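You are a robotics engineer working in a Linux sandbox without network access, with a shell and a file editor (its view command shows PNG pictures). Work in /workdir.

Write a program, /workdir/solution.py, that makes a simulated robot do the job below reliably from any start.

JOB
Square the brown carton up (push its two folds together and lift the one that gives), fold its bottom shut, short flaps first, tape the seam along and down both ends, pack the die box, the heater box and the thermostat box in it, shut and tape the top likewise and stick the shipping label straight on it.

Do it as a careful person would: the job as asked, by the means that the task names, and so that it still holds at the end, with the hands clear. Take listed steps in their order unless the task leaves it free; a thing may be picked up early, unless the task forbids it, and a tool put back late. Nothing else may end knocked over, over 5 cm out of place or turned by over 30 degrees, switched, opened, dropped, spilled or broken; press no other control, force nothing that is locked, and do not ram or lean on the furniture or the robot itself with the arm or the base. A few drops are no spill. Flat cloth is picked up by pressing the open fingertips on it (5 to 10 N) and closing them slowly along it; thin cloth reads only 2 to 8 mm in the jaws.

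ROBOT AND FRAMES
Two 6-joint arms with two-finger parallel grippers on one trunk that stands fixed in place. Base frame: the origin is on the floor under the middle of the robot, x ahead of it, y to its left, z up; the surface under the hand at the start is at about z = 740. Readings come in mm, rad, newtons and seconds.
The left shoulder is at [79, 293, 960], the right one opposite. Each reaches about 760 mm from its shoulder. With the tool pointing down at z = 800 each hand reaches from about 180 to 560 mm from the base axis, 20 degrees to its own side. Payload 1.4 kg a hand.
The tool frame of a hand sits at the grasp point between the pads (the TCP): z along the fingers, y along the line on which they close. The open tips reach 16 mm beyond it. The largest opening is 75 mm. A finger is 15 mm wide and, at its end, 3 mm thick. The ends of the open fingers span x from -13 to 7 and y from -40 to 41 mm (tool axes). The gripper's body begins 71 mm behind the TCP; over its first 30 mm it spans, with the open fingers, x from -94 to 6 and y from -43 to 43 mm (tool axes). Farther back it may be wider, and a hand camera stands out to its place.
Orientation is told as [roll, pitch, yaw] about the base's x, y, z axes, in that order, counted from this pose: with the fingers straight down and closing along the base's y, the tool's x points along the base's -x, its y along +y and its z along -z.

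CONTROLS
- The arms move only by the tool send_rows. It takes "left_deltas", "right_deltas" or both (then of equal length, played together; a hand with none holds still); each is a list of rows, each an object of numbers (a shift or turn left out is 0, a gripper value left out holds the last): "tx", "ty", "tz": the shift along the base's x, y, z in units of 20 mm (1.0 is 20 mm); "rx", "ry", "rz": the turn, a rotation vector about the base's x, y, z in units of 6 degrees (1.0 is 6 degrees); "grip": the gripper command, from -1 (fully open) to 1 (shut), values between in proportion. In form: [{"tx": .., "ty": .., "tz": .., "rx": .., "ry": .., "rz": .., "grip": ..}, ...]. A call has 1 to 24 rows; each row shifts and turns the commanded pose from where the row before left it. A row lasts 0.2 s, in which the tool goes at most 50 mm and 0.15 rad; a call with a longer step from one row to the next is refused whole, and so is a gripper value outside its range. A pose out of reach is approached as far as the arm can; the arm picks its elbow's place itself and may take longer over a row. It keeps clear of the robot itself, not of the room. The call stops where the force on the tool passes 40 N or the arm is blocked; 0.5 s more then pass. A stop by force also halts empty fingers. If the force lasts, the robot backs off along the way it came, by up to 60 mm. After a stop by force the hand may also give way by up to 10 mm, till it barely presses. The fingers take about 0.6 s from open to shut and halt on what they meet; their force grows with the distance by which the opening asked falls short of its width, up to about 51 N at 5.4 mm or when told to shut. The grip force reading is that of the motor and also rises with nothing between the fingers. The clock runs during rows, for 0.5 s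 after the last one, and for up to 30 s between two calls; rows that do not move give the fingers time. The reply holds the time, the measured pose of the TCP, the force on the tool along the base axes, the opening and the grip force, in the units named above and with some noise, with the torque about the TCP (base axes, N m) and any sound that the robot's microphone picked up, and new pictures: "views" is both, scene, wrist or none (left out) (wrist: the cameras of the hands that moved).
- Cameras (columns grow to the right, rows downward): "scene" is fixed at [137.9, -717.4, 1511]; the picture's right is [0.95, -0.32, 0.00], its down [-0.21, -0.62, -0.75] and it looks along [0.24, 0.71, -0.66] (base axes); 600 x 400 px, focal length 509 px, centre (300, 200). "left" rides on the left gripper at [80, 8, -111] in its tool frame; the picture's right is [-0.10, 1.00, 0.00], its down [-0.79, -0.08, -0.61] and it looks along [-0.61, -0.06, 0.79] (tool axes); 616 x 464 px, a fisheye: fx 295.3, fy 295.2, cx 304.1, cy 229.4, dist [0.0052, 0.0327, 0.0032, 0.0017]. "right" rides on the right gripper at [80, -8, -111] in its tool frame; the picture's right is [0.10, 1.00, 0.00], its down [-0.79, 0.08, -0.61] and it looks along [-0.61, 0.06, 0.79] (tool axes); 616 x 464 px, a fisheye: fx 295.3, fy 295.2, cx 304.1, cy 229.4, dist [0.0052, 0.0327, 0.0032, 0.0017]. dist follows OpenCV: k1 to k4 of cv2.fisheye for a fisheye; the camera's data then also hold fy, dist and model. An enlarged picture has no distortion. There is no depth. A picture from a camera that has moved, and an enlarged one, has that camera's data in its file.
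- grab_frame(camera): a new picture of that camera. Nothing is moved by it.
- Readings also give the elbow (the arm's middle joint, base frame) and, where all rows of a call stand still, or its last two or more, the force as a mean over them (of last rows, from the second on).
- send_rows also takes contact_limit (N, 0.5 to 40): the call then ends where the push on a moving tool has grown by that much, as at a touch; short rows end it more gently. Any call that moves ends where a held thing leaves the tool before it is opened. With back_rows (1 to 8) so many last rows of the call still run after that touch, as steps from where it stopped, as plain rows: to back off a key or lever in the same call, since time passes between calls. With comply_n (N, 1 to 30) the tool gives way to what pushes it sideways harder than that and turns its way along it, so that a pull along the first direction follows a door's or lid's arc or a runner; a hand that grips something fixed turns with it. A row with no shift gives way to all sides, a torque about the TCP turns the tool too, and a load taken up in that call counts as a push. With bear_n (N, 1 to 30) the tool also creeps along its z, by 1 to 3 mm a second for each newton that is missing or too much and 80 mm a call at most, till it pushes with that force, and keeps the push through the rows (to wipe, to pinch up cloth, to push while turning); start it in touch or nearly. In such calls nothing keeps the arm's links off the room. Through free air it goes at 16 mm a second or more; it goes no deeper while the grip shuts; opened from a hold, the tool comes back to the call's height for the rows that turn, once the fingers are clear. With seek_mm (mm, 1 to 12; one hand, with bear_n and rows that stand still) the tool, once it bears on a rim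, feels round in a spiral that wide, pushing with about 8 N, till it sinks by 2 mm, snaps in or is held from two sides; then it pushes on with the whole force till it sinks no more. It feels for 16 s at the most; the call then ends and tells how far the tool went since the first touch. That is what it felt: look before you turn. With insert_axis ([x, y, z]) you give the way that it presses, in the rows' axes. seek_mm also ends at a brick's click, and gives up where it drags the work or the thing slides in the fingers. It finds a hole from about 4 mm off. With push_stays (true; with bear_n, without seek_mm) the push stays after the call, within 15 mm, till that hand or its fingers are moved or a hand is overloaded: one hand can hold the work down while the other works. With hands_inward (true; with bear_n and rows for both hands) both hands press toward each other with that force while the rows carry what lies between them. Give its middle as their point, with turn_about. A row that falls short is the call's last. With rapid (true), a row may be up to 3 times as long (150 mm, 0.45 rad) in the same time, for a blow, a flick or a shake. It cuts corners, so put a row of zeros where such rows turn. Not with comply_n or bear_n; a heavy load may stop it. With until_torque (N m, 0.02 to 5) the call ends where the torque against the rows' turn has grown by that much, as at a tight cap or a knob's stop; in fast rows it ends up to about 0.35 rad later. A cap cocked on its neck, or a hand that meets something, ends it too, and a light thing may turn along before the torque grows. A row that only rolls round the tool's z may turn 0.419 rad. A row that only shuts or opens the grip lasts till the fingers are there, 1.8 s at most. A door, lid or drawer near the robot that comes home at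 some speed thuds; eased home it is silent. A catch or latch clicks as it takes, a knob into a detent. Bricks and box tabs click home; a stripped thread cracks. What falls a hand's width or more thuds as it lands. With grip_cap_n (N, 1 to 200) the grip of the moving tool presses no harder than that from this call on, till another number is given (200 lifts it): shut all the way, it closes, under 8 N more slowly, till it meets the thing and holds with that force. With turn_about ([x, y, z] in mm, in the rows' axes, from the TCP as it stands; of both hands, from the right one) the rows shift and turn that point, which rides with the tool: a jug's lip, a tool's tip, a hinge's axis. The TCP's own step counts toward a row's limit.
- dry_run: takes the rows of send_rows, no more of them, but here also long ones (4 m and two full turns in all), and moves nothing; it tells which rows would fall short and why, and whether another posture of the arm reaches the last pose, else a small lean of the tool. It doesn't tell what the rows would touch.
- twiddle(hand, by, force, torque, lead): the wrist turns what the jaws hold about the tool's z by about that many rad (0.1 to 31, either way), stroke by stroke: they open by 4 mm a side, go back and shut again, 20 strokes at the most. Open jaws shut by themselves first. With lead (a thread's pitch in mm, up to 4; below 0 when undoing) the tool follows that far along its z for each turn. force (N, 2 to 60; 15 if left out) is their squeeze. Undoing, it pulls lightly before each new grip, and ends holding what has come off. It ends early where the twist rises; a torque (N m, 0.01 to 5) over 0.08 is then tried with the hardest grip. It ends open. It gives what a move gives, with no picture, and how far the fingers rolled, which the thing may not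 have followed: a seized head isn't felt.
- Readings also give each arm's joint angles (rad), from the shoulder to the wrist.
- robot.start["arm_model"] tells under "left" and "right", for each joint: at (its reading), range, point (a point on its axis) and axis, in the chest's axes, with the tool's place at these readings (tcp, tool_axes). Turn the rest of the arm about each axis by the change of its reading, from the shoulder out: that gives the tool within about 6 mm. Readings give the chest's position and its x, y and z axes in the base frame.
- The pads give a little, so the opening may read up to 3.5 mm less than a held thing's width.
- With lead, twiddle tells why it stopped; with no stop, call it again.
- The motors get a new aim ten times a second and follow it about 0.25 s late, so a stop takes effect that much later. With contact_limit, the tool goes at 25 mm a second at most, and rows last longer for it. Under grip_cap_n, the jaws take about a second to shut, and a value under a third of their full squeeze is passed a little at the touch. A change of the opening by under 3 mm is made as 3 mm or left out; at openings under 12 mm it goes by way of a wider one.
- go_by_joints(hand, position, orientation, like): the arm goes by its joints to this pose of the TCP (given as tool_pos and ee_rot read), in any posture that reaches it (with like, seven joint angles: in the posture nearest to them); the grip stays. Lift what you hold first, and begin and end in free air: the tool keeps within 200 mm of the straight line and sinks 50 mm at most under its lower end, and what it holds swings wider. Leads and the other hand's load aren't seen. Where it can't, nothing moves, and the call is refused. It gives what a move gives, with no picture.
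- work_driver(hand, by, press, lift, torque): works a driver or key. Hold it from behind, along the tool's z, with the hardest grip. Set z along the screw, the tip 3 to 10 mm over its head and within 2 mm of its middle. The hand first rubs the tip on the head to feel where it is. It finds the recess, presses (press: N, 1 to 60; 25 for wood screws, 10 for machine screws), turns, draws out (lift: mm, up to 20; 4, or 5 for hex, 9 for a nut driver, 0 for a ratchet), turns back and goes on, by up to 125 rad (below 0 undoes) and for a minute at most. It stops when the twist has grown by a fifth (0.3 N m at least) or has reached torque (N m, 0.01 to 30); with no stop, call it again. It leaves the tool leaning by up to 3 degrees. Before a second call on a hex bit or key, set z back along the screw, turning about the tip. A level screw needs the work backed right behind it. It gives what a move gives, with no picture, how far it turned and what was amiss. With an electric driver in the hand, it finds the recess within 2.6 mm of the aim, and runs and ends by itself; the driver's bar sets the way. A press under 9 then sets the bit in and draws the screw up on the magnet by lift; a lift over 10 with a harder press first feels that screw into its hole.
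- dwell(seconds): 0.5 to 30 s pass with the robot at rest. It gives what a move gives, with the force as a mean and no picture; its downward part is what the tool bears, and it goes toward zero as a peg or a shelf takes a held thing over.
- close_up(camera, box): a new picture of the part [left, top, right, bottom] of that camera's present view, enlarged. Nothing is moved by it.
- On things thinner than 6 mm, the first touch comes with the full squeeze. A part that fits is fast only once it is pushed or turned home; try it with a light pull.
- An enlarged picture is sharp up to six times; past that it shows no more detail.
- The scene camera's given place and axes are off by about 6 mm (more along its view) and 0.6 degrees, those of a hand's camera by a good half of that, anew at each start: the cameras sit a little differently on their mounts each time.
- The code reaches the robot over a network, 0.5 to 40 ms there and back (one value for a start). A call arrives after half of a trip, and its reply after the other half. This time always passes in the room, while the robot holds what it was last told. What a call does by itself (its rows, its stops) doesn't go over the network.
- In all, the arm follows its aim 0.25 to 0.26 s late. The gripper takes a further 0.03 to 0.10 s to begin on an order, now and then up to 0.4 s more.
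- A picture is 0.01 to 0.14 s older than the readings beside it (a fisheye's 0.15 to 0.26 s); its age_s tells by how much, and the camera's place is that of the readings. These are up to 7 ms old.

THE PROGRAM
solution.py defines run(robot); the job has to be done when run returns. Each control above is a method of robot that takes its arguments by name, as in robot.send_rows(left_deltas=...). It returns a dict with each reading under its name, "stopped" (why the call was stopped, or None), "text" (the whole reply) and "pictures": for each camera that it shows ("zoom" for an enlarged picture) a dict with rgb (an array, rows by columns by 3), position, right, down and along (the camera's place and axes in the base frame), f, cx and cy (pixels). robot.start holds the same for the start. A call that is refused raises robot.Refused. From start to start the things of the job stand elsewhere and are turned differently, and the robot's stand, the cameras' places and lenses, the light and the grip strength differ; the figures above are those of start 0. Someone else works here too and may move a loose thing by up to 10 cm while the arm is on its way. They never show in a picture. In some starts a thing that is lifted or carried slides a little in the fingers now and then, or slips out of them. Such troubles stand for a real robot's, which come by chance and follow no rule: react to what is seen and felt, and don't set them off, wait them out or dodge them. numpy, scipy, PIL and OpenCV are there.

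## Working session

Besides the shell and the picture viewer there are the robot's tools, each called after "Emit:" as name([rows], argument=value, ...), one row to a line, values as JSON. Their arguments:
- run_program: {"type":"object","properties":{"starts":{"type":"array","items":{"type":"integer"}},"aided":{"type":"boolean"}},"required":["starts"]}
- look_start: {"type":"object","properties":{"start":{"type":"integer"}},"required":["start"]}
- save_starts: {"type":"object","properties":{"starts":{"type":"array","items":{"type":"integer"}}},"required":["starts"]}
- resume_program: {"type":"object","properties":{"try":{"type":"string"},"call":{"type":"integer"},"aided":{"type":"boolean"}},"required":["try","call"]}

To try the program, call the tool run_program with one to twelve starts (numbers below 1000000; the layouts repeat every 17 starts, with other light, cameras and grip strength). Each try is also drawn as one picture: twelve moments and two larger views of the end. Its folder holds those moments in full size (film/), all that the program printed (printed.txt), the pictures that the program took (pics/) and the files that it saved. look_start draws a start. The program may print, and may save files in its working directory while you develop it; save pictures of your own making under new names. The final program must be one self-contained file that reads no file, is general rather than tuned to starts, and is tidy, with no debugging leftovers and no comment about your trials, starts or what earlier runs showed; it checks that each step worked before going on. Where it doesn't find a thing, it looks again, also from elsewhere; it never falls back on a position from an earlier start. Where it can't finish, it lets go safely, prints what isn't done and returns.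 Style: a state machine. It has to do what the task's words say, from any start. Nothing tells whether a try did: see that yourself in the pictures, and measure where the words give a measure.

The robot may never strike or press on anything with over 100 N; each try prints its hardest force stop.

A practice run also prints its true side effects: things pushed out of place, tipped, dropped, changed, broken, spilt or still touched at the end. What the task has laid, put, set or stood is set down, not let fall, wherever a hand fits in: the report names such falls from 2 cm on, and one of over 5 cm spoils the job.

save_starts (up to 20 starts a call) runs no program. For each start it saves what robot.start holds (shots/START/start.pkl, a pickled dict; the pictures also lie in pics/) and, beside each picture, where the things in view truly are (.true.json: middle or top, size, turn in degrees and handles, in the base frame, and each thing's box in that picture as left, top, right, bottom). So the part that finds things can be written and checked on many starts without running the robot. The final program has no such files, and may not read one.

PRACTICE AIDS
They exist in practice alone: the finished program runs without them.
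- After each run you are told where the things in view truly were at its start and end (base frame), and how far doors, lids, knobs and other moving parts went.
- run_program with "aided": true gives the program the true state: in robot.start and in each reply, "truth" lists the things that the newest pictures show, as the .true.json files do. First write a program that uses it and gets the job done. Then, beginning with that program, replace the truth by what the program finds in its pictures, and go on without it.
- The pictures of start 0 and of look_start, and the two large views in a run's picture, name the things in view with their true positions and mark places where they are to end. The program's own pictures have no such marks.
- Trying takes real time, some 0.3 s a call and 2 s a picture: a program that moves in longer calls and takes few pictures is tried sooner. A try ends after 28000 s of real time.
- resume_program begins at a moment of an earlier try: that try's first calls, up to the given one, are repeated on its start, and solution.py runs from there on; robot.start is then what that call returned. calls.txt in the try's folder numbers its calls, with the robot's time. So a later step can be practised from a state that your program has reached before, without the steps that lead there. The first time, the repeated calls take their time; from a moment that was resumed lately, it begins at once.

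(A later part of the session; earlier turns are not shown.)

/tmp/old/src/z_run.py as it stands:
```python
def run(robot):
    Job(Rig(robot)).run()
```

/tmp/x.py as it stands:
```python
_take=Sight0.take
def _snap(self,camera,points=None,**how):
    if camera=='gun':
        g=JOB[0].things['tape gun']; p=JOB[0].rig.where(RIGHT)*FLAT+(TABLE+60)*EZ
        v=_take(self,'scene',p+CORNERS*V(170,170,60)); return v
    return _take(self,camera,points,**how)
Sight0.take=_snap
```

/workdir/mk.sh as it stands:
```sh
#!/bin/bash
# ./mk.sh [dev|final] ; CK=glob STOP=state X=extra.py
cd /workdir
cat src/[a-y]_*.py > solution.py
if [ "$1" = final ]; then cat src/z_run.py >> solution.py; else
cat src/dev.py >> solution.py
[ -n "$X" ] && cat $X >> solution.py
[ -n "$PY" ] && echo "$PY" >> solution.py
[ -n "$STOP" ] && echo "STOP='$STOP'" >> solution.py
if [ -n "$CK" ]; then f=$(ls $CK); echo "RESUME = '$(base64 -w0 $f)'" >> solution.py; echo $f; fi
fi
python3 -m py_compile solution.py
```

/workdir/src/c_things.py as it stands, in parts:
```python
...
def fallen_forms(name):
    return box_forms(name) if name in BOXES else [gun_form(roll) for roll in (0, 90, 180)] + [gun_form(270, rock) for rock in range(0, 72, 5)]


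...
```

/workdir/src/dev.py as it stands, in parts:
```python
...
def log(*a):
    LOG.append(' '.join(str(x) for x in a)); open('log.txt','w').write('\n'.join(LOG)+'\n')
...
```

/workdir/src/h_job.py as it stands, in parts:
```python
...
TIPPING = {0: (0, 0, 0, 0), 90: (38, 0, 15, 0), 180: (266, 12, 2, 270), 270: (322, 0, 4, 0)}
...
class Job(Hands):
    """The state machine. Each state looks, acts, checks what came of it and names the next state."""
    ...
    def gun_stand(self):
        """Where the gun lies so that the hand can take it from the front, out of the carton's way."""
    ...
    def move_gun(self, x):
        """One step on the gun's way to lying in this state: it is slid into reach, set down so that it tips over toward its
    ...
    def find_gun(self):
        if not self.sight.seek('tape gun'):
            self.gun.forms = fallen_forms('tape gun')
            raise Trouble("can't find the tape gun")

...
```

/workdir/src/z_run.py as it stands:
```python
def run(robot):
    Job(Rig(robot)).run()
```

```bash
cd /workdir && grep -v "lower:\|make_way\|pic#" runs/111_start17/log.txt | cut -c1-150 | sed 's/<move_gun.* |/ |/' | grep -v "grasp:150[79]\|put:157[12]" | head -50; ls runs/111_start17/sv_* | wc -l
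```

```text
=== ready_gun call 340 t556
[341] t557 let_go:1572<back_off:1593<recover:1704 | r [ 540 -424 1060] e[ 0.4 -1.8 2.7] r1 F[-1 2 -2] g52
[343] t559 back_off:1603<recover:1704 | l [ 225 45 1052] e[ 3.5 -3.9 -3.9] r1 F[ 0 -0 -2] g70 | r [ 470 -436 1139] e[ 1.6 -5.8 10.3] r3 F[0 0 0] g52
   REALIGN {'right'}
   LOCATE tape gun x=[ 559. -453.   93.] err=[-0.7  4.6  0.2]
[346] t577 drag:1750<<genexpr>:1797 | r [ 573 -597 835] e[ 6 -10.2 19.6] r3 F[-4 3 0] g0
   RECHECK tape gun x=[ 563. -464.   93.] err=[ 2.8 -5.9 -0.2] m0.00 s0.00 n0
[350] t580 drag:1752<<genexpr>:1797 | r [ 567 -587 781] e[0.1 0.3 0.8] r0 F[-4 3 0] g0
[351] t580 drag:1752<<genexpr>:1797 | r [ 567 -587 781] e[0.1 0.3 0.8] r0 F[-4 3 0] g0
[353] t581 drag:1753<<genexpr>:1797 | r [ 574 -592 778] e[ 7.8 -4.6 12.3] r2 F[-0 0 2] g0
[355] t582 press:1309<drag:1754<<genexpr>:1797 | r [ 573 -592 776] e[ 6.7 -4.7 10.7] r2 F[-2 2 10] g0
[357] t583 press:1312<drag:1754<<genexpr>:1797 | r [ 571 -590 777] e[ 4.7 -2.9 1.1] r1 F[-1 1 6] g0
[359] t584 press:1309<drag:1754<<genexpr>:1797 | r [ 571 -590 777] e[ 4.2 -2.8 1 ] r1 F[0 0 4] g0
[361] t585 press:1312<drag:1754<<genexpr>:1797 | r [ 571 -590 777] e[ 4.1 -2.8 0 ] r1 F[ 0 -0 3] g0
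[363] t589 drag:1755<<genexpr>:1797 | r [ 494 -517 775] e[ 2.3 -5 -1.7] r1 F[ 2 -3 7] g0
[365] t591 drag:1757<<genexpr>:1797 | r [ 490 -513 817] e[ -1.9 -1.5 -10.4] r2 F[ 0 -0 -2] g0
=== ready_gun call 366 t591
   LOCATE tape gun x=[ 533. -393.   68.] err=[-2.5 -0.9  0.3]
[368] t607 grasp:1514<take:1535 | r [ 510 -460 837] e[ 2.7 -2.7 4.8] r1 F[-5 3 0] g0
[369] t608 grasp:1514<take:1535 | r [ 507 -456 834] e[-0 1.3 2 ] r1 F[-1 0 0] g62
   RECHECK tape gun x=[ 535. -391.   67.] err=[-0.3  0.5 -0.6] m0.42 s0.19 n36
[371] t610 grasp:1516<take:1535 | r [ 510 -453 807] e[ 0.8 -0 -1.7] r0 F[ 1 -1 1] g62
[372] t612 grasp:1517<take:1535 | r [ 515 -453 781] e[ 4.9 -2.3 3 ] r1 F[1 0 1] g62
[373] t614 grasp:1522<take:1535 | r [ 515 -451 763] e[ 4.1 -1.9 1 ] r1 F[ 0 -2 4] g34
[374] t616 take:1536 | r [ 505 -450 788] e[ -4.6 0.5 -16.4] r2 F[ 0 0 -6] g34
[376] t624 put:1578 | r [ 442 -378 815] e[-7 6 -1.9] r2 F[ 0 -0 -2] g34
[378] t626 put:1579 | r [ 436 -384 819] e[-0.9 -0.1 -0.2] r0 F[-2 0 -2] g34
[378] t626 put:1579 | r [ 436 -384 819] e[-0.9 -0.1 -0.2] r0 F[-2 0 -2] g34
[382] t631 let_go:1572<leave:1586<put:1581 | r [ 459 -390 780] e[ 9.2 -5.4 7.6] r3 F[-1 1 0] g62
[384] t632 leave:1587<put:1581 | r [ 396 -388 848] e[12.6 -5.6 17.5] r5 F[ 3 1 -2] g62
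=== ready_gun call 385 t632
   LOCATE tape gun x=[ 407. -459. -111.] err=[-0.8 -1.7 -0.9]
[389] t650 grasp:1514<take:1535 | r [ 412 -389 817] e[-1.2 1.5 -1.6] r1 F[-3 1 0] g52
   RECHECK tape gun x=[ 407. -455. -112.] err=[-0.8  1.8 -2. ] m0.23 s0.19 n6
[392] t652 grasp:1516<take:1535 | r [ 412 -387 794] e[-2.4 1.4 -0.9] r1 F[-2 1 0] g52
[393] t653 grasp:1516<take:1535 | r [ 414 -389 795] e[ 0.2 -0 0.1] r0 F[-2 2 1] g52
[393] t653 grasp:1516<take:1535 | r [ 414 -389 795] e[ 0.2 -0 0.1] r0 F[-2 2 1] g52
[394] t655 grasp:1517<take:1535 | r [ 416 -391 767] e[2.5 0.2 1.5] r0 F[-0 0 1] g52
[395] t657 grasp:1522<take:1535 | r [ 416 -393 750] e[ 3.2 -0.2 0.6] r1 F[1 1 6] g22
[396] t658 take:1536 | r [ 410 -389 782] e[-3.6 1.2 -9 ] r2 F[ 0 0 -6] g22
[397] t664 put:1578 | r [ 373 -566 795] e[-8 2.4 3.2] r2 F[-2 3 -3] g22
[399] t666 put:1579 | r [ 381 -571 800] e[ 1.2 -0.8 0.6] r0 F[-1 0 -4] g22
[399] t666 put:1579 | r [ 381 -571 800] e[ 1.2 -0.8 0.6] r0 F[-1 0 -4] g22
[404] t672 let_go:1572<leave:1586<put:1581 | r [ 391 -569 745] e[10.2 -0.3 -2.4] r2 F[-1 0 4] g52
[406] t673 leave:1587<put:1581 | r [ 381 -573 837] e[5.6 0.8 1.2] r2 F[ 0 -0 -1] g52
=== ready_gun call 407 t673
   LOCATE tape gun x=[ 437. -517.   38.] err=[-2.  -1.1 -0.2]
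[409] t681 grasp:1514<take:1535 | r [ 397 -568 819] e[ 1.5 4.3 -0.1] r1 F[-4 3 -1] g52
   RECHECK tape gun x=[ 433. -517.   38.] err=[-5.5 -1.4 -0.4] m0.62 s0.21 n17
[412] t684 grasp:1516<take:1535 | r [ 397 -572 796] e[ 2.9 -1.1 1.2] r0 F[2 0 0] g52
26
```

```bash
cd /workdir && CK='runs/110_start17/ck_0354*' STOP=check_tape X=/tmp/x.py PY="MAXT=7; SNAP=('let_go','leave'); SNAPCAM='gun'" ./mk.sh
```

```text
runs/110_start17/ck_0354_ready_gun.pkl
```

Emit:
resume_program(try="110_start17", call=354, aided=true)

```text
start 17: the program ran to its end; ended at 667 s after 40 calls; force stops 0; side effects: none; picture: runs/112_start17/film.png
truly, at the start (base frame, mm): brown carton middle [304.0, -127.0, 742.0], turned -30.0 degrees; die box middle [359.0, 264.0, 760.0], turned -163.0 degrees; brown carton inside top [281.0, -166.0, 813.0], turned -30.0 degrees; heater box middle [245.0, 66.0, 758.0], turned -157.0 degrees; thermostat box middle [384.0, 99.0, 759.0], turned -127.0 degrees; shipping label middle [517.0, 127.0, 815.0], turned -104.0 degrees; brown carton left wall middle [278.0, -112.0, 748.0], turned to 2.0 degrees (shut 90.0, open 0.0); brown carton left top flap middle [320.0, -41.0, 748.0], turned to 0.0 degrees (shut 90.0, open 0.0); brown carton front top flap middle [348.0, -53.0, 742.0], turned to 0.0 degrees (shut 90.0, open 0.0); brown carton left bottom flap middle [236.0, -183.0, 748.0], turned to 0.0 degrees (shut 90.0, open 0.0); brown carton front bottom flap middle [260.0, -202.0, 742.0], turned to 0.0 degrees (shut 90.0, open 0.0); brown carton back wall middle [425.0, -198.0, 751.0], turned to 178.0 degrees (shut 90.0, open 0.0); brown carton back top flap middle [468.0, -124.0, 751.0], turned to 0.0 degrees (shut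 90.0, open 0.0); brown carton back bottom flap middle [381.0, -272.0, 751.0], turned to 0.0 degrees (shut 90.0, open 0.0); label feeder middle [542.0, 121.0, 777.0], turned -104.0 degrees; red tape gun middle [414.0, -441.0, 769.0], turned 30.0 degrees
truly, at the end (base frame, mm): brown carton middle [339.0, -177.0, 861.0], turned -45.0 degrees; die box middle [361.0, 278.0, 760.0], turned -180.0 degrees; brown carton inside top [390.0, -127.0, 906.0], turned -45.0 degrees; heater box middle [261.0, 235.0, 758.0], turned 104.0 degrees; thermostat box middle [499.0, 298.0, 759.0], turned -89.0 degrees; shipping label middle [517.0, 127.0, 815.0], turned -104.0 degrees; red tape gun middle [426.0, -515.0, 769.0], turned 40.0 degrees; brown carton right wall middle [463.0, -200.0, 861.0], turned to 88.8 degrees (shut 90.0, open 0.0); brown carton right top flap middle [463.0, -200.0, 779.0], turned to 0.1 degrees (shut 90.0, open 0.0); brown carton front top flap middle [340.0, -176.0, 775.0], turned to 2.0 degrees (shut 90.0, open 0.0); brown carton right bottom flap middle [438.0, -174.0, 908.0], turned to 90.0 degrees (shut 90.0, open 0.0); brown carton front bottom flap middle [365.0, -152.0, 912.0], turned to 90.3 degrees (shut 90.0, open 0.0); brown carton left bottom flap middle [344.0, -81.0, 908.0], turned to 90.0 degrees (shut 90.0, open 0.0)
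truly, parts that move: brown carton left wall turns from 90 (shut) to 0 (open) degrees: 2 at the start, 2 to 88.8 on the way, 88.8 at the end; brown carton left top flap turns from 90 (shut) to 0 (open) degrees: 0 at the start, 0 to 1.3 on the way, 1.3 at the end; brown carton front top flap turns from 90 (shut) to 0 (open) degrees: 0 at the start, 0 to 2 on the way, 2 at the end; brown carton left bottom flap turns from 90 (shut) to 0 (open) degrees: 0 at the start, 0 to 90 on the way, 90 at the end; brown carton front bottom flap turns from 90 (shut) to 0 (open) degrees: 0 at the start, 0 to 90.3 on the way, 90.3 at the end; brown carton back wall turns from 90 (shut) to 0 (open) degrees: 178 at the start, 91.2 to 178 on the way, 91.2 at the end; brown carton back top flap turns from 90 (shut) to 0 (open) degrees: 0 at the start, 0 to 0.1 on the way, 0.1 at the end; brown carton back bottom flap turns from 90 (shut) to 0 (open) degrees: 0 at the start, 0 to 89.8 on the way, 89.8 at the end
Not done: tape the bottom, pack the boxes, shut the top, tape the top, stick the label on straight, put the tape gun back
calls 394 t 667
```

```bash
cd /workdir && grep -v "make_way" runs/112_start17/log.txt | cut -c1-150 | sed 's/<move_gun.* |/ |/; s/ C\[.*//' | grep -v "grasp:151[4-7]\|put:157[89]" | head -44
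```

```text
=== ready_gun call 354 t587
[355] pic#1 scene
[358] pic#2 scene
   LOCATE tape gun x=[ 520. -521.   80.] err=[-2.8 -1.8 -0.7]
[359] t618 drag:1750<<genexpr>:1797 | r [ 517 -480 847] e[-0.1 3.3 4.4] r1 F[-5 1 -0] g0
[360] pic#3 right
   RECHECK tape gun x=[ 522. -520.   80.] err=[-0.8 -1.1 -0.7] m0.27 s0.37 n21
[362] t620 drag:1752<<genexpr>:1797 | r [ 517 -483 804] e[-0.2 0.1 -3.9] r0 F[ 3 -1 -0] g0
[363] t622 drag:1752<<genexpr>:1797 | r [ 518 -484 804] e[ 0.9 -1.1 -3.5] r0 F[ 5 -1 -0] g0
[364] t622 drag:1752<<genexpr>:1797 | r [ 515 -483 804] e[-2.4 0.5 -3.8] r1 F[ 3 -1 -1] g0
[364] t622 drag:1752<<genexpr>:1797 | r [ 515 -483 804] e[-2.4 0.5 -3.8] r1 F[ 3 -1 -1] g0
[365] t624 drag:1753<<genexpr>:1797 | r [ 515 -482 803] e[-1.8 1.8 10.1] r0 F[-1 1 7] g0
[366] t624 press:1309<drag:1754<<genexpr>:1797 | r [ 515 -481 802] e[-2.6 2.2 9.1] r1 F[ 0 -1 15] g0
[367] t625 press:1312<drag:1754<<genexpr>:1797 | r [ 515 -481 803] e[-2.3 1.9 1.2] r0 F[-1 0 2] g0
[368] t626 press:1309<drag:1754<<genexpr>:1797 | r [ 515 -481 803] e[-2.2 1.9 1.3] r0 F[-1 -0 2] g0
[369] t627 press:1312<drag:1754<<genexpr>:1797 | r [ 515 -482 803] e[-2.3 1.7 0 ] r0 F[-2 1 1] g0
[370] t630 drag:1755<<genexpr>:1797 | r [ 466 -410 802] e[-1.5 -1.4 -1.8] r0 F[ 3 -3 5] g0
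[371] t632 drag:1757<<genexpr>:1797 | r [ 469 -409 853] e[ 2 -0.9 -0.8] r1 F[ 0 0 -1] g0
=== ready_gun call 371 t632
[372] pic#4 scene
   LOCATE tape gun x=[ 474. -452.   81.] err=[-2.4 -1.6 -0.8]
[375] pic#5 right
   RECHECK tape gun x=[ 475. -456.   81.] err=[-1.1 -6.4 -0.8] m0.51 s0.22 n16
[381] t654 grasp:1522<take:1535 | r [ 485 -521 750] e[ 1.6 -2.1 0.5] r1 F[-2 -0 4] g22
[382] t656 take:1536 | r [ 484 -523 781] e[ 0.5 -0.7 -9.4] r1 F[ 3 -1 -6] g22
[383] t658 move_gun:1807<bring_gun:1819<ready_gun:1829 | r [ 379 -571 790] e[-0.2 -0.9 -0.5] r1 F[ 2 -2 -5] g22
[386] t661 lower:1562<put:1580 | r [ 381 -574 795] e[ 1.7 -3.3 9.5] r2 F[ 0 0 -4] g22
[387] t662 lower:1562<put:1580 | r [ 381 -573 784] e[ 1.6 -2.7 10.6] r1 F[ 1 0 -3] g22
[388] t663 lower:1562<put:1580 | r [ 382 -574 774] e[ 2.9 -3.5 10.5] r1 F[-1 0 -3] g22
[389] t664 lower:1562<put:1580 | r [ 384 -574 767] e[ 4.5 -4.2 3.1] r1 F[ 0 -0 -3] g22
[390] t666 let_go:1572<leave:1586<put:1581 | r [ 387 -572 750] e[ 7.1 -2.2 2.1] r2 F[ 0 -2 0] g52
[391] pic#6 scene
[392] t667 leave:1587<put:1581 | r [ 377 -574 840] e[2.6 0.5 4.4] r1 F[ 1 -0 -1] g52
[393] pic#7 scene
=== ready_gun call 393 t667
[394] pic#8 scene
   LOCATE tape gun x=[ 423. -516.   39.] err=[-2.7 -0.6 -0.8]
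=== check_tape call 394 t667
```

```bash
cd /workdir && grep -n "patch" -B3 -A8 src/dev.py | sed -n 1,40p; cat >> /tmp/x.py <<'E'
_roll=gun_roll; _ready=Job.ready_gun; SET=[0]
def ready_gun(self):
    global gun_roll
    if not SET[0]:
        self.find_gun()
        if not self.gun_moved: self.gun_home,self.gun_place=self.gun.x.copy(),self.gun_stand()
        r=_roll(self.gun.form); log('SETUP roll',r)
        if r==180: SET[0]=1; self.visits.clear(); self.tries=1
        else:
            old=dict(TIPPING); TIPPING[360]=(274,12,2,270); TIPPING[270]=(218,0,4,180)
            gun_roll=lambda f:_roll(f) or 360
            self.gun.forms=fallen_forms('tape gun')
            try: self.move_gun(self.gun_place)
            finally: gun_roll=_roll; TIPPING.update(old)
            return 'ready_gun'
    log('ROLL',_roll(self.gun.form))
    return _ready(self)
Job.ready_gun=ready_gun
E
cp /tmp/x.py tools/x_flip.py; STOP=make_room X=/tmp/x.py PY="MAXT=9; SNAP=('let_go','leave'); SNAPCAM='gun'" ./mk.sh
```

```text
93-        if isinstance(o,np.ndarray) and o.size>20000: return 'NONE'
94-class Up(pickle.Unpickler):
95-    def persistent_load(s,n): return Block.RING if n=='RING' else None if n=='NONE' else globals()[n]
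96:def patch(job): pass
97-def run(robot):
98-    global ROBOT; ROBOT=robot
99-    if RESUME:
100-        job,state=Up(io.BytesIO(zlib.decompress(base64.b64decode(RESUME)))).load()
101:        job.sight.wide.grey=np.zeros((400,600)); [a.__dict__.setdefault('restraint',1.0) for a in job.rig.arm.values()]; patch(job); state=STATE or state
102-    else:
103-        job=Job(DevRig(robot)); state='survey'
104-    step=job.step; JOB[0]=job
105-    def logged(state):
106-        dump(f'ck_{job.rig.n:04d}_{state}.pkl',state)
107-        log(f'=== {state} call {job.rig.n} t{job.rig.now["clock"]:.0f}')
108-        if state==STOP or sum(l.startswith('TROUBLE') for l in LOG)>=MAXT: return 'end'
109-        try: return step(state)
```

Emit:
run_program(starts=[0,4,12,13], aided=true)

```text
start 0: the program ran to its end; ended at 382 s after 160 calls; force stops 0; side effects: none; picture: runs/113_start0/film.png
truly, at the start (base frame, mm): brown carton middle [304.0, -127.0, 742.0], turned -30.0 degrees; die box middle [359.0, 264.0, 760.0], turned -163.0 degrees; brown carton inside top [281.0, -166.0, 813.0], turned -30.0 degrees; heater box middle [245.0, 66.0, 758.0], turned -157.0 degrees; thermostat box middle [384.0, 99.0, 759.0], turned -127.0 degrees; shipping label middle [517.0, 127.0, 815.0], turned -104.0 degrees; brown carton back wall middle [425.0, -198.0, 751.0], turned to 178.0 degrees (shut 90.0, open 0.0); brown carton back bottom flap middle [381.0, -272.0, 751.0], turned to 0.0 degrees (shut 90.0, open 0.0); brown carton front bottom flap middle [260.0, -202.0, 742.0], turned to 0.0 degrees (shut 90.0, open 0.0); brown carton left wall middle [278.0, -112.0, 748.0], turned to 2.0 degrees (shut 90.0, open 0.0); brown carton left bottom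 flap middle [236.0, -183.0, 748.0], turned to 0.0 degrees (shut 90.0, open 0.0); brown carton back top flap middle [468.0, -124.0, 751.0], turned to 0.0 degrees (shut 90.0, open 0.0); brown carton front top flap middle [348.0, -53.0, 742.0], turned to 0.0 degrees (shut 90.0, open 0.0); brown carton left top flap middle [320.0, -41.0, 748.0], turned to 0.0 degrees (shut 90.0, open 0.0); label feeder middle [542.0, 121.0, 777.0], turned -104.0 degrees; red tape gun middle [414.0, -441.0, 769.0], turned 30.0 degrees
truly, at the end (base frame, mm): die box middle [359.0, 264.0, 760.0], turned -163.0 degrees; brown carton inside top [281.0, -165.0, 813.0], turned -31.0 degrees; heater box middle [245.0, 66.0, 758.0], turned -157.0 degrees; thermostat box middle [384.0, 99.0, 759.0], turned -127.0 degrees; shipping label middle [517.0, 127.0, 815.0], turned -104.0 degrees; red tape gun middle [414.0, -522.0, 769.0], turned 39.0 degrees; brown carton right bottom flap middle [408.0, -284.0, 744.0], turned to -0.0 degrees (shut 90.0, open 0.0); brown carton back bottom flap middle [380.0, -272.0, 750.0], turned to 0.1 degrees (shut 90.0, open 0.0); brown carton back wall middle [424.0, -198.0, 751.0], turned to 178.0 degrees (shut 90.0, open 0.0); label feeder middle [542.0, 121.0, 777.0], turned -104.0 degrees; brown carton front bottom flap middle [260.0, -200.0, 742.0], turned to 0.0 degrees (shut 90.0, open 0.0); leaflet middle [699.0, -225.0, 873.0], turned -90.0 degrees; brown carton right top flap middle [492.0, -142.0, 744.0], turned to -0.0 degrees (shut 90.0, open 0.0); brown carton left bottom flap middle [236.0, -182.0, 748.0], turned to 0.0 degrees (shut 90.0, open 0.0); brown carton back top flap middle [468.0, -123.0, 751.0], turned to 0.0 degrees (shut 90.0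, open 0.0); brown carton left top flap middle [320.0, -40.0, 748.0], turned to 0.0 degrees (shut 90.0, open 0.0)
truly, parts that move: brown carton back wall turns from 90 (shut) to 0 (open) degrees: 178 at the start, 178 to 178 on the way, 178 at the end; brown carton back bottom flap turns from 90 (shut) to 0 (open) degrees: 0 at the start, 0 to 0.1 on the way, 0.1 at the end; brown carton front bottom flap turns from 90 (shut) to 0 (open) degrees: 0 at the start, 0 to 0 on the way, 0 at the end; brown carton left wall turns from 90 (shut) to 0 (open) degrees: 2 at the start, 2 to 2 on the way, 2 at the end; brown carton left bottom flap turns from 90 (shut) to 0 (open) degrees: 0 at the start, 0 to 0 on the way, 0 at the end; brown carton back top flap turns from 90 (shut) to 0 (open) degrees: 0 at the start, 0 to 0 on the way, 0 at the end; brown carton front top flap turns from 90 (shut) to 0 (open) degrees: 0 at the start, 0 to 0 on the way, 0 at the end; brown carton left top flap turns from 90 (shut) to 0 (open) degrees: 0 at the start, 0 to 0 on the way, 0 at the end
ready gun: no free way for the right arm
ready gun: no free way for the right arm
ready gun: no free way for the right arm
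ready gun: no free way for the right arm
ready gun: no free way for the right arm
ready gun: can't find the tape gun
Not done: square the carton up, fold the bottom shut, tape the bottom, pack the boxes, shut the top, tape the top, stick the label on straight, put the tape gun back
calls 160 t 382

start 4: the program ran to its end; ended at 1436 s after 269 calls; force stops 0; side effects: sc gun on the floor; picture: runs/113_start4/film.png
truly, at the start (base frame, mm): brown carton middle [420.0, -60.0, 742.0], turned -78.0 degrees; die box middle [342.0, 129.0, 760.0], turned -169.0 degrees; brown carton inside top [377.0, -69.0, 813.0], turned -78.0 degrees; heater box middle [417.0, 368.0, 758.0], turned -17.0 degrees; thermostat box middle [333.0, 237.0, 759.0], turned 17.0 degrees; shipping label middle [516.0, 141.0, 815.0], turned -75.0 degrees; brown carton left bottom flap middle [334.0, -48.0, 748.0], turned to 0.0 degrees (shut 90.0, open 0.0); brown carton front bottom flap middle [336.0, -78.0, 742.0], turned to 0.0 degrees (shut 90.0, open 0.0); label feeder middle [541.0, 148.0, 777.0], turned -75.0 degrees; brown carton left wall middle [414.0, -31.0, 748.0], turned to 2.0 degrees (shut 90.0, open 0.0); brown carton back bottom flap middle [364.0, -215.0, 751.0], turned to 0.0 degrees (shut 90.0, open 0.0); brown carton left top flap middle [495.0, -14.0, 748.0], turned to 0.0 degrees (shut 90.0, open 0.0); brown carton back wall middle [449.0, -197.0, 751.0], turned to 178.0 degrees (shut 90.0, open 0.0); brown carton front top flap middle [505.0, -43.0, 742.0], turned to 0.0 degrees (shut 90.0, open 0.0); brown carton back top flap middle [533.0, -180.0, 751.0], turned to 0.0 degrees (shut 90.0, open 0.0); red tape gun middle [432.0, -400.0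, 769.0], turned 32.0 degrees
truly, at the end (base frame, mm): brown carton middle [420.0, -60.0, 742.0], turned -78.0 degrees; die box middle [342.0, 129.0, 760.0], turned -169.0 degrees; brown carton inside top [377.0, -69.0, 813.0], turned -78.0 degrees; heater box middle [417.0, 368.0, 758.0], turned -17.0 degrees; thermostat box middle [333.0, 237.0, 759.0], turned 17.0 degrees; shipping label middle [516.0, 141.0, 815.0], turned -75.0 degrees; brown carton back bottom flap middle [364.0, -215.0, 751.0], turned to 0.0 degrees (shut 90.0, open 0.0); brown carton right bottom flap middle [374.0, -244.0, 744.0], turned to -0.0 degrees (shut 90.0, open 0.0); brown carton front bottom flap middle [336.0, -78.0, 742.0], turned to 0.0 degrees (shut 90.0, open 0.0); brown carton left bottom flap middle [334.0, -48.0, 748.0], turned to 0.0 degrees (shut 90.0, open 0.0); brown carton back wall middle [449.0, -197.0, 751.0], turned to 178.0 degrees (shut 90.0, open 0.0); label feeder middle [541.0, 148.0, 777.0], turned -75.0 degrees; brown carton left wall middle [414.0, -31.0, 748.0], turned to 2.0 degrees (shut 90.0, open 0.0); brown carton back top flap middle [533.0, -180.0, 751.0], turned to 0.0 degrees (shut 90.0, open 0.0); brown carton front top flap middle [505.0, -43.0, 742.0], turned to 0.0 degrees (shut 90.0, open 0.0); brown carton left top flap middle [495.0, -14.0, 748.0], turned to 0.0 degrees (shut 90.0, open 0.0)
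truly, parts that move: brown carton left bottom flap turns from 90 (shut) to 0 (open) degrees: 0 at the start, 0 to 0 on the way, 0 at the end; brown carton front bottom flap turns from 90 (shut) to 0 (open) degrees: 0 at the start, 0 to 0 on the way, 0 at the end; brown carton left wall turns from 90 (shut) to 0 (open) degrees: 2 at the start, 2 to 2 on the way, 2 at the end; brown carton back bottom flap turns from 90 (shut) to 0 (open) degrees: 0 at the start, 0 to 0 on the way, 0 at the end; brown carton left top flap turns from 90 (shut) to 0 (open) degrees: 0 at the start, 0 to 0 on the way, 0 at the end; brown carton back wall turns from 90 (shut) to 0 (open) degrees: 178 at the start, 178 to 178 on the way, 178 at the end; brown carton front top flap turns from 90 (shut) to 0 (open) degrees: 0 at the start, 0 to 0 on the way, 0 at the end; brown carton back top flap turns from 90 (shut) to 0 (open) degrees: 0 at the start, 0 to 0 on the way, 0 at the end
ready gun: can't find the tape gun
ready gun: can't find the tape gun
ready gun: can't find the tape gun
ready gun: can't find the tape gun
ready gun: can't find the tape gun
ready gun: can't find the tape gun
ready gun: can't find the tape gun
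ready gun: can't find the tape gun
ready gun: can't find the tape gun
Not done: square the carton up, fold the bottom shut, tape the bottom, pack the boxes, shut the top, tape the top, stick the label on straight, put the tape gun back
calls 269 t 1436

start 12: the program ran to its end; ended at 239 s after 137 calls; force stops 0; side effects: none; picture: runs/113_start12/film.png
truly, at the start (base frame, mm): brown carton middle [390.0, -30.0, 742.0], turned -90.0 degrees; die box middle [497.0, 123.0, 760.0], turned -1.0 degrees; brown carton inside top [345.0, -30.0, 813.0], turned -90.0 degrees; heater box middle [336.0, 335.0, 758.0], turned 151.0 degrees; thermostat box middle [305.0, 233.0, 759.0], turned 179.0 degrees; shipping label middle [510.0, 245.0, 815.0], turned -90.0 degrees; brown carton left bottom flap middle [308.0, 0.0, 748.0], turned to 0.0 degrees (shut 90.0, open 0.0); brown carton front bottom flap middle [304.0, -30.0, 742.0], turned to 0.0 degrees (shut 90.0, open 0.0); brown carton left wall middle [390.0, 0.0, 748.0], turned to 2.0 degrees (shut 90.0, open 0.0); brown carton back bottom flap middle [304.0, -170.0, 751.0], turned to 0.0 degrees (shut 90.0, open 0.0); label feeder middle [536.0, 245.0, 777.0], turned -90.0 degrees; brown carton right bottom flap middle [308.0, -200.0, 744.0], turned to -0.0 degrees (shut 90.0, open 0.0); brown carton back wall middle [390.0, -170.0, 751.0], turned to 178.0 degrees (shut 90.0, open 0.0); brown carton left top flap middle [472.0, 0.0, 748.0], turned to 0.0 degrees (shut 90.0, open 0.0); brown carton front top flap middle [476.0, -30.0, 742.0], turned to 0.0 degrees (shut 90.0, open 0.0); brown carton right wall middle [390.0, -200.0, 744.0], turned to 2.0 degrees (shut 90.0, open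 0.0)
truly, at the end (base frame, mm): brown carton middle [390.0, -30.0, 742.0], turned -90.0 degrees; die box middle [497.0, 123.0, 760.0], turned -1.0 degrees; brown carton inside top [345.0, -30.0, 813.0], turned -90.0 degrees; heater box middle [336.0, 335.0, 758.0], turned 151.0 degrees; thermostat box middle [305.0, 233.0, 759.0], turned 179.0 degrees; shipping label middle [510.0, 245.0, 815.0], turned -90.0 degrees; red tape gun middle [430.0, -507.0, 769.0], turned 39.0 degrees; brown carton left wall middle [390.0, 0.0, 748.0], turned to 2.0 degrees (shut 90.0, open 0.0); brown carton left bottom flap middle [308.0, 0.0, 748.0], turned to 0.0 degrees (shut 90.0, open 0.0); label feeder middle [536.0, 245.0, 777.0], turned -90.0 degrees; brown carton left top flap middle [472.0, 0.0, 748.0], turned to 0.0 degrees (shut 90.0, open 0.0); brown carton front bottom flap middle [304.0, -30.0, 742.0], turned to 0.0 degrees (shut 90.0, open 0.0); brown carton right wall middle [390.0, -200.0, 744.0], turned to 2.0 degrees (shut 90.0, open 0.0); brown carton front top flap middle [476.0, -30.0, 742.0], turned to 0.0 degrees (shut 90.0, open 0.0); brown carton right top flap middle [473.0, -200.0, 744.0], turned to -0.0 degrees (shut 90.0, open 0.0); brown carton right bottom flap middle [308.0, -200.0, 744.0], turned to -0.0 degrees (shut 90.0, open 0.0)
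truly, parts that move: brown carton left bottom flap turns from 90 (shut) to 0 (open) degrees: 0 at the start, 0 to 0 on the way, 0 at the end; brown carton front bottom flap turns from 90 (shut) to 0 (open) degrees: 0 at the start, 0 to 0 on the way, 0 at the end; brown carton left wall turns from 90 (shut) to 0 (open) degrees: 2 at the start, 2 to 2 on the way, 2 at the end; brown carton back bottom flap turns from 90 (shut) to 0 (open) degrees: 0 at the start, 0 to 0 on the way, 0 at the end; brown carton right bottom flap turns from 90 (shut) to 0 (open) degrees: -0 at the start, -0 to -0 on the way, -0 at the end; brown carton back wall turns from 90 (shut) to 0 (open) degrees: 178 at the start, 178 to 178 on the way, 178 at the end; brown carton left top flap turns from 90 (shut) to 0 (open) degrees: 0 at the start, 0 to 0 on the way, 0 at the end; brown carton front top flap turns from 90 (shut) to 0 (open) degrees: 0 at the start, 0 to 0 on the way, 0 at the end
Not done: square the carton up, fold the bottom shut, tape the bottom, pack the boxes, shut the top, tape the top, stick the label on straight, put the tape gun back
calls 137 t 239

start 13: the program ran to its end; ended at 264 s after 138 calls; force stops 0; side effects: none; picture: runs/113_start13/film.png
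truly, at the start (base frame, mm): brown carton middle [409.0, -108.0, 742.0], turned -75.0 degrees; die box middle [382.0, 92.0, 760.0], turned -169.0 degrees; brown carton inside top [366.0, -120.0, 813.0], turned -75.0 degrees; heater box middle [477.0, 218.0, 758.0], turned 117.0 degrees; thermostat box middle [521.0, 88.0, 759.0], turned -83.0 degrees; shipping label middle [693.0, 125.0, 815.0], turned -100.0 degrees; brown carton left bottom flap middle [322.0, -100.0, 748.0], turned to 0.0 degrees (shut 90.0, open 0.0); brown carton front bottom flap middle [326.0, -130.0, 742.0], turned to 0.0 degrees (shut 90.0, open 0.0); brown carton left wall middle [402.0, -79.0, 748.0], turned to 2.0 degrees (shut 90.0, open 0.0); brown carton back bottom flap middle [362.0, -265.0, 751.0], turned to 0.0 degrees (shut 90.0, open 0.0); brown carton back wall middle [445.0, -243.0, 751.0], turned to 178.0 degrees (shut 90.0, open 0.0); brown carton left top flap middle [481.0, -58.0, 748.0], turned to 0.0 degrees (shut 90.0, open 0.0); brown carton front top flap middle [493.0, -86.0, 742.0], turned to 0.0 degrees (shut 90.0, open 0.0); brown carton back top flap middle [529.0, -221.0, 751.0], turned to 0.0 degrees (shut 90.0, open 0.0)
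truly, at the end (base frame, mm): brown carton middle [398.0, -100.0, 742.0], turned -72.0 degrees; die box middle [382.0, 92.0, 760.0], turned -169.0 degrees; brown carton inside top [355.0, -114.0, 814.0], turned -72.0 degrees; heater box middle [477.0, 218.0, 758.0], turned 117.0 degrees; thermostat box middle [521.0, 88.0, 759.0], turned -83.0 degrees; shipping label middle [693.0, 125.0, 815.0], turned -100.0 degrees; red tape gun middle [484.0, -496.0, 769.0], turned 45.0 degrees; brown carton right bottom flap middle [371.0, -287.0, 744.0], turned to 0.1 degrees (shut 90.0, open 0.0); brown carton back bottom flap middle [358.0, -260.0, 750.0], turned to 0.0 degrees (shut 90.0, open 0.0); brown carton back wall middle [440.0, -234.0, 751.0], turned to 178.0 degrees (shut 90.0, open 0.0); brown carton back top flap middle [522.0, -208.0, 750.0], turned to 0.7 degrees (shut 90.0, open 0.0)
truly, parts that move: brown carton left bottom flap turns from 90 (shut) to 0 (open) degrees: 0 at the start, 0 to 0 on the way, 0 at the end; brown carton front bottom flap turns from 90 (shut) to 0 (open) degrees: 0 at the start, 0 to 0.1 on the way, 0.1 at the end; brown carton left wall turns from 90 (shut) to 0 (open) degrees: 2 at the start, 2 to 2 on the way, 2 at the end; brown carton back bottom flap turns from 90 (shut) to 0 (open) degrees: 0 at the start, 0 to 0 on the way, 0 at the end; brown carton back wall turns from 90 (shut) to 0 (open) degrees: 178 at the start, 178 to 178 on the way, 178 at the end; brown carton left top flap turns from 90 (shut) to 0 (open) degrees: 0 at the start, 0 to 0 on the way, 0 at the end; brown carton front top flap turns from 90 (shut) to 0 (open) degrees: 0 at the start, 0 to 0.3 on the way, 0.3 at the end; brown carton back top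 flap turns from 90 (shut) to 0 (open) degrees: 0 at the start, 0 to 0.7 on the way, 0.7 at the end
ready gun: the tape gun has moved
ready gun: the tape gun has moved
ready gun: no free way for the right arm
ready gun: the tape gun has moved
Not done: square the carton up, fold the bottom shut, tape the bottom, pack the boxes, shut the top, tape the top, stick the label on straight, put the tape gun back
calls 138 t 264
```

```bash
cd /workdir && for s in 0 4 12 13; do echo "-- $s"; grep "SETUP\|^ROLL\|LOCATE tape\|TROUBLE\|let_go\|Error" runs/113_start$s/log.txt | cut -c1-130 | sed 's/<leave.* |/ |/; s/LOCATE tape gun//'; done
```

```text
-- 0
    x=[ 402. -446.   31.] err=[-11.6  -5.1   0.6]
SETUP roll 0
[33] t65 let_go:1572 | r [ 477 -583 812] e[ 1.5 -1.4 8 ] r1 F[-2 1 2] g52
    x=[ 435. -464.  121.] err=[  7.3 -17.    1. ]
SETUP roll 270
TROUBLE no free way for the right arm ['ready_gun:2502', 'move_gun:1808', 'put:1578', 'approach:735', 'travel:724']
TROUBLE no free way for the right arm ['recover:1707', 'put:1578', 'approach:735', 'travel:724']
TROUBLE no free way for the right arm ['recover:1707', 'put:1578', 'approach:735', 'travel:724']
TROUBLE no free way for the right arm ['recover:1707', 'put:1578', 'approach:735', 'travel:724']
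TROUBLE no free way for the right arm ['recover:1707', 'put:1578', 'approach:735', 'travel:724']
[62] t121 let_go:1572 | r [ 466 -509 771] e[ 1.2 0.1 -2.2] r1 F[-1 1 2] g62
    x=[ 418. -481.  120.] err=[-3.3 -6.  -0.1]
SETUP roll 180
ROLL 180
    x=[ 420. -480.  119.] err=[-1.  -5.1 -0.7]
[84] t164 let_go:1572 | r [ 490 -469 802] e[ 1.6 -0.3 -1.2] r0 F[-2 -0 2] g52
ROLL 270
    x=[ 441. -512.  176.] err=[ 9.1  5.2 -1.8]
[106] t204 let_go:1572 | r [ 481 -483 771] e[-4 -1.4 -3 ] r1 F[-5 0 2] g62
ROLL 0
TROUBLE can't find the tape gun ['ready_gun:2506', 'ready_gun:1826', 'find_gun:1813']
ROLL 0
    x=[ 421. -459.  177.] err=[-3.5 -2.2 -1. ]
[155] t376 let_go:1572 | r [ 373 -572 748] e[4.9 3.1 1.2] r2 F[-2 1 0] g52
ROLL 0
    x=[ 414. -521.   40.] err=[-0.4  0.9  1. ]
-- 4
    x=[ 432. -405.   32.] err=?
SETUP roll 0
[32] t64 let_go:1572 | r [ 503 -539 808] e[ 1.8 -3.6 2.9] r1 F[-3 3 2] g52
TROUBLE can't find the tape gun ['ready_gun:2494', 'find_gun:1813']
TROUBLE can't find the tape gun ['ready_gun:2494', 'find_gun:1813']
TROUBLE can't find the tape gun ['ready_gun:2494', 'find_gun:1813']
TROUBLE can't find the tape gun ['ready_gun:2494', 'find_gun:1813']
TROUBLE can't find the tape gun ['ready_gun:2494', 'find_gun:1813']
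TROUBLE can't find the tape gun ['ready_gun:2494', 'find_gun:1813']
TROUBLE can't find the tape gun ['ready_gun:2494', 'find_gun:1813']
TROUBLE can't find the tape gun ['ready_gun:2494', 'find_gun:1813']
TROUBLE can't find the tape gun ['ready_gun:2494', 'find_gun:1813']
-- 12
    x=[ 406. -429.    8.] err=?
SETUP roll 0
[41] t75 let_go:1572 | r [ 503 -604 799] e[ 2.2 -1.2 5.1] r1 F[-1 0 1] g52
    x=[ 427. -477.  163.] err=[ 12.8 -11.4  -1.3]
SETUP roll 270
[65] t116 let_go:1572 | r [ 434 -584 776] e[ 2.7 -3.2 1.7] r1 F[-0 1 0] g62
    x=[ 417. -530.   79.] err=[-5.1 -9.7 -1.3]
SETUP roll 180
ROLL 180
    x=[ 419. -531.   77.] err=[ -3.5 -10.7  -2.9]
[88] t158 let_go:1572 | r [ 502 -462 806] e[-0.2 -0.8 2.8] r1 F[-2 0 1] g52
ROLL 270
    x=[ 478. -503.  188.] err=[11.8 -3.5 -5.1]
[112] t200 let_go:1572 | r [ 453 -391 780] e[ 3.6 -3.7 6.3] r2 F[-0 0 1] g62
ROLL 0
    x=[ 405. -435. -107.] err=[-6.5 -2.3 -1.6]
[132] t235 let_go:1572 | r [ 389 -568 744] e[ 6.5 -0.7 -3.2] r2 F[1 0 5] g52
ROLL 0
    x=[ 426. -510.   39.] err=[-3.8 -3.1 -0.5]
-- 13
    x=[ 537. -484.   18.] err=[ 2.2 -4.5  0.9]
SETUP roll 0
[32] t60 let_go:1572 | r [ 437 -540 805] e[ 6.6 -0 5.3] r4 F[-1 0 2] g52
    x=[ 501. -488.  -20.] err=[ 6.2 -9.8  2.1]
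SETUP roll 270
TROUBLE the tape gun has moved ['ready_gun:2502', 'move_gun:1801', 'take:1535', 'grasp:1515', 'recheck:2442', 'recheck:1257', 'exp
    x=[ 501. -479.  -30.] err=[ 5.4 -9.1  0.4]
SETUP roll 270
[57] t112 let_go:1572 | r [ 446 -555 780] e[11.2 -3.8 11.1] r4 F[-1 1 1] g62
    x=[ 456. -482.   47.] err=[ 7.4 -9.9  4.2]
SETUP roll 180
ROLL 180
    x=[ 456. -482.   47.] err=[  7.2 -10.1   4.2]
TROUBLE the tape gun has moved ['ready_gun:2506', 'ready_gun:1829', 'bring_gun:1819', 'move_gun:1801', 'take:1535', 'grasp:1515', 
ROLL 180
    x=[ 441. -484.   45.] err=[ 1.8 -6.6 -0.3]
[82] t166 let_go:1572 | r [ 587 -325 800] e[2.2 0.6 5.7] r1 F[-3 -2 3] g52
ROLL 270
    x=[ 481. -378.  244.] err=[ 0.3 -8.3  0.9]
TROUBLE no free way for the right arm ['ready_gun:2506', 'ready_gun:1829', 'bring_gun:1819', 'move_gun:1801', 'take:1535', 'grasp:
ROLL 270
    x=[ 469. -402.  242.] err=[ 4.9 -0.3  0.1]
TROUBLE the tape gun has moved ['ready_gun:2506', 'ready_gun:1829', 'bring_gun:1819', 'move_gun:1801', 'take:1535', 'grasp:1515', 
ROLL 270
    x=[ 496. -353.  243.] err=?
[114] t234 let_go:1572 | r [ 632 -399 775] e[ 9.5 -2.1 8.3] r2 F[0 0 1] g62
ROLL 0
    x=[ 531. -432.  194.] err=[ 1.4 -5.8  0.5]
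[134] t263 let_go:1572 | r [ 437 -574 753] e[3 3.5 0.2] r2 F[-2 2 1] g52
ROLL 0
    x=[ 486. -501.   45.] err=[ 2.4 -5.4  0.2]
```

```bash
cd /workdir && grep -m1 "LOCATE tape" runs/{09,10}*_start0/log.txt | cut -c1-120 | tail -4; grep -m3 "LOCATE\|SURVEY" runs/113_start0/log.txt | cut -c1-200; grep "pic#" runs/113_start4/log.txt | sed -n 10,15p | cut -c1-40;  awk '/^\[106\]/{f=1} f&&/pic#|LOCATE|TROUBLE/{print substr($0,1,40)}' runs/113_start0/log.txt | head -24 | tr '\n' ';'
```

```text
   LOCATE tape gun x=[ 402. -446.   31.] err=[-11.6  -5.1   0.6]
   LOCATE tape gun x=[ 435. -464.  121.] err=[  7.3 -17.    1. ]
   LOCATE tape gun x=[ 418. -481.  120.] err=[-3.3 -6.  -0.1]
[16] pic#10 scene C[420,-60,742]y-78t0
[18] pic#11 right C[420,-60,742]y-78t0
[33] pic#12 scene C[420,-60,742]y-78t0
[35] pic#13 scene C[420,-60,742]y-78t0
[36] pic#14 scene C[420,-60,742]y-78t0
[38] pic#15 scene C[420,-60,742]y-78t0
[107] pic#28 scene C[304,-126,742]y-31t0;[109] pic#29 scene C[304,-126,742]y-31t0;[111] pic#30 right C[304,-126,742]y-31t0;[112] pic#31 right C[304,-126,742]y-31t0;[114] pic#32 left C[304,-126,742]y-31t0;[115] pic#33 left C[304,-126,742]y-31t0;[117] pic#34 scene C[304,-126,742]y-31t0;[119] pic#35 left C[304,-126,742]y-31t0;[121] pic#36 left C[304,-126,742]y-31t0;[123] pic#37 left C[304,-126,742]y-31t0;[125] pic#38 left C[304,-126,742]y-31t0;[127] pic#39 left C[304,-126,742]y-31t0;[129] pic#40 left C[304,-126,742]y-31t0;[131] pic#41 right C[304,-126,742]y-31t0;[133] pic#42 right ;[135] pic#43 right ;TROUBLE can't find the tape gun ['ready_;[138] pic#44 right C[304,-126,742]y-31t0;[139] pic#45 right C[304,-126,742]y-31t0;   LOCATE tape gun x=[ 421. -459.  177.];[141] pic#46 right ;[156] pic#47 scene ;[158] pic#48 scene ;[160] pic#49 right ;grep: runs/09*_start0/log.txt: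 No such file or directory
grep: runs/10*_start0/log.txt: No such file or directory
```

```bash
cd /workdir && wc -l src/*.py && cat mk.sh && ls runs | tail -20 && ls bak | tail -5
```

```text
   114 src/a_geo.py
   301 src/b_arm.py
   209 src/c_things.py
   142 src/d_space.py
   114 src/dev.py
   267 src/e_see.py
   227 src/f_sight.py
   346 src/g_skill.py
   762 src/h_job.py
    12 src/survey.py
     2 src/z_run.py
  2496 total
#!/bin/bash
# ./mk.sh [dev|final] ; CK=glob STOP=state X=extra.py
cd /workdir
cat src/[a-y]_*.py > solution.py
if [ "$1" = final ]; then cat src/z_run.py >> solution.py; else
cat src/dev.py >> solution.py
[ -n "$X" ] && cat $X >> solution.py
[ -n "$PY" ] && echo "$PY" >> solution.py
[ -n "$STOP" ] && echo "STOP='$STOP'" >> solution.py
if [ -n "$CK" ]; then f=$(ls $CK); echo "RESUME = '$(base64 -w0 $f)'" >> solution.py; echo $f; fi
fi
python3 -m py_compile solution.py
109_start24
109_start26
109_start29
109_start31
109_start32
109_start33
110_start17
110_start22
110_start26
110_start30
110_start31
110_start34
110_start35
110_start36
111_start17
112_start17
113_start0
113_start12
113_start13
113_start4
src_093.tgz
src_098.tgz
src_101.tgz
src_108.tgz
src_110.tgz
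```

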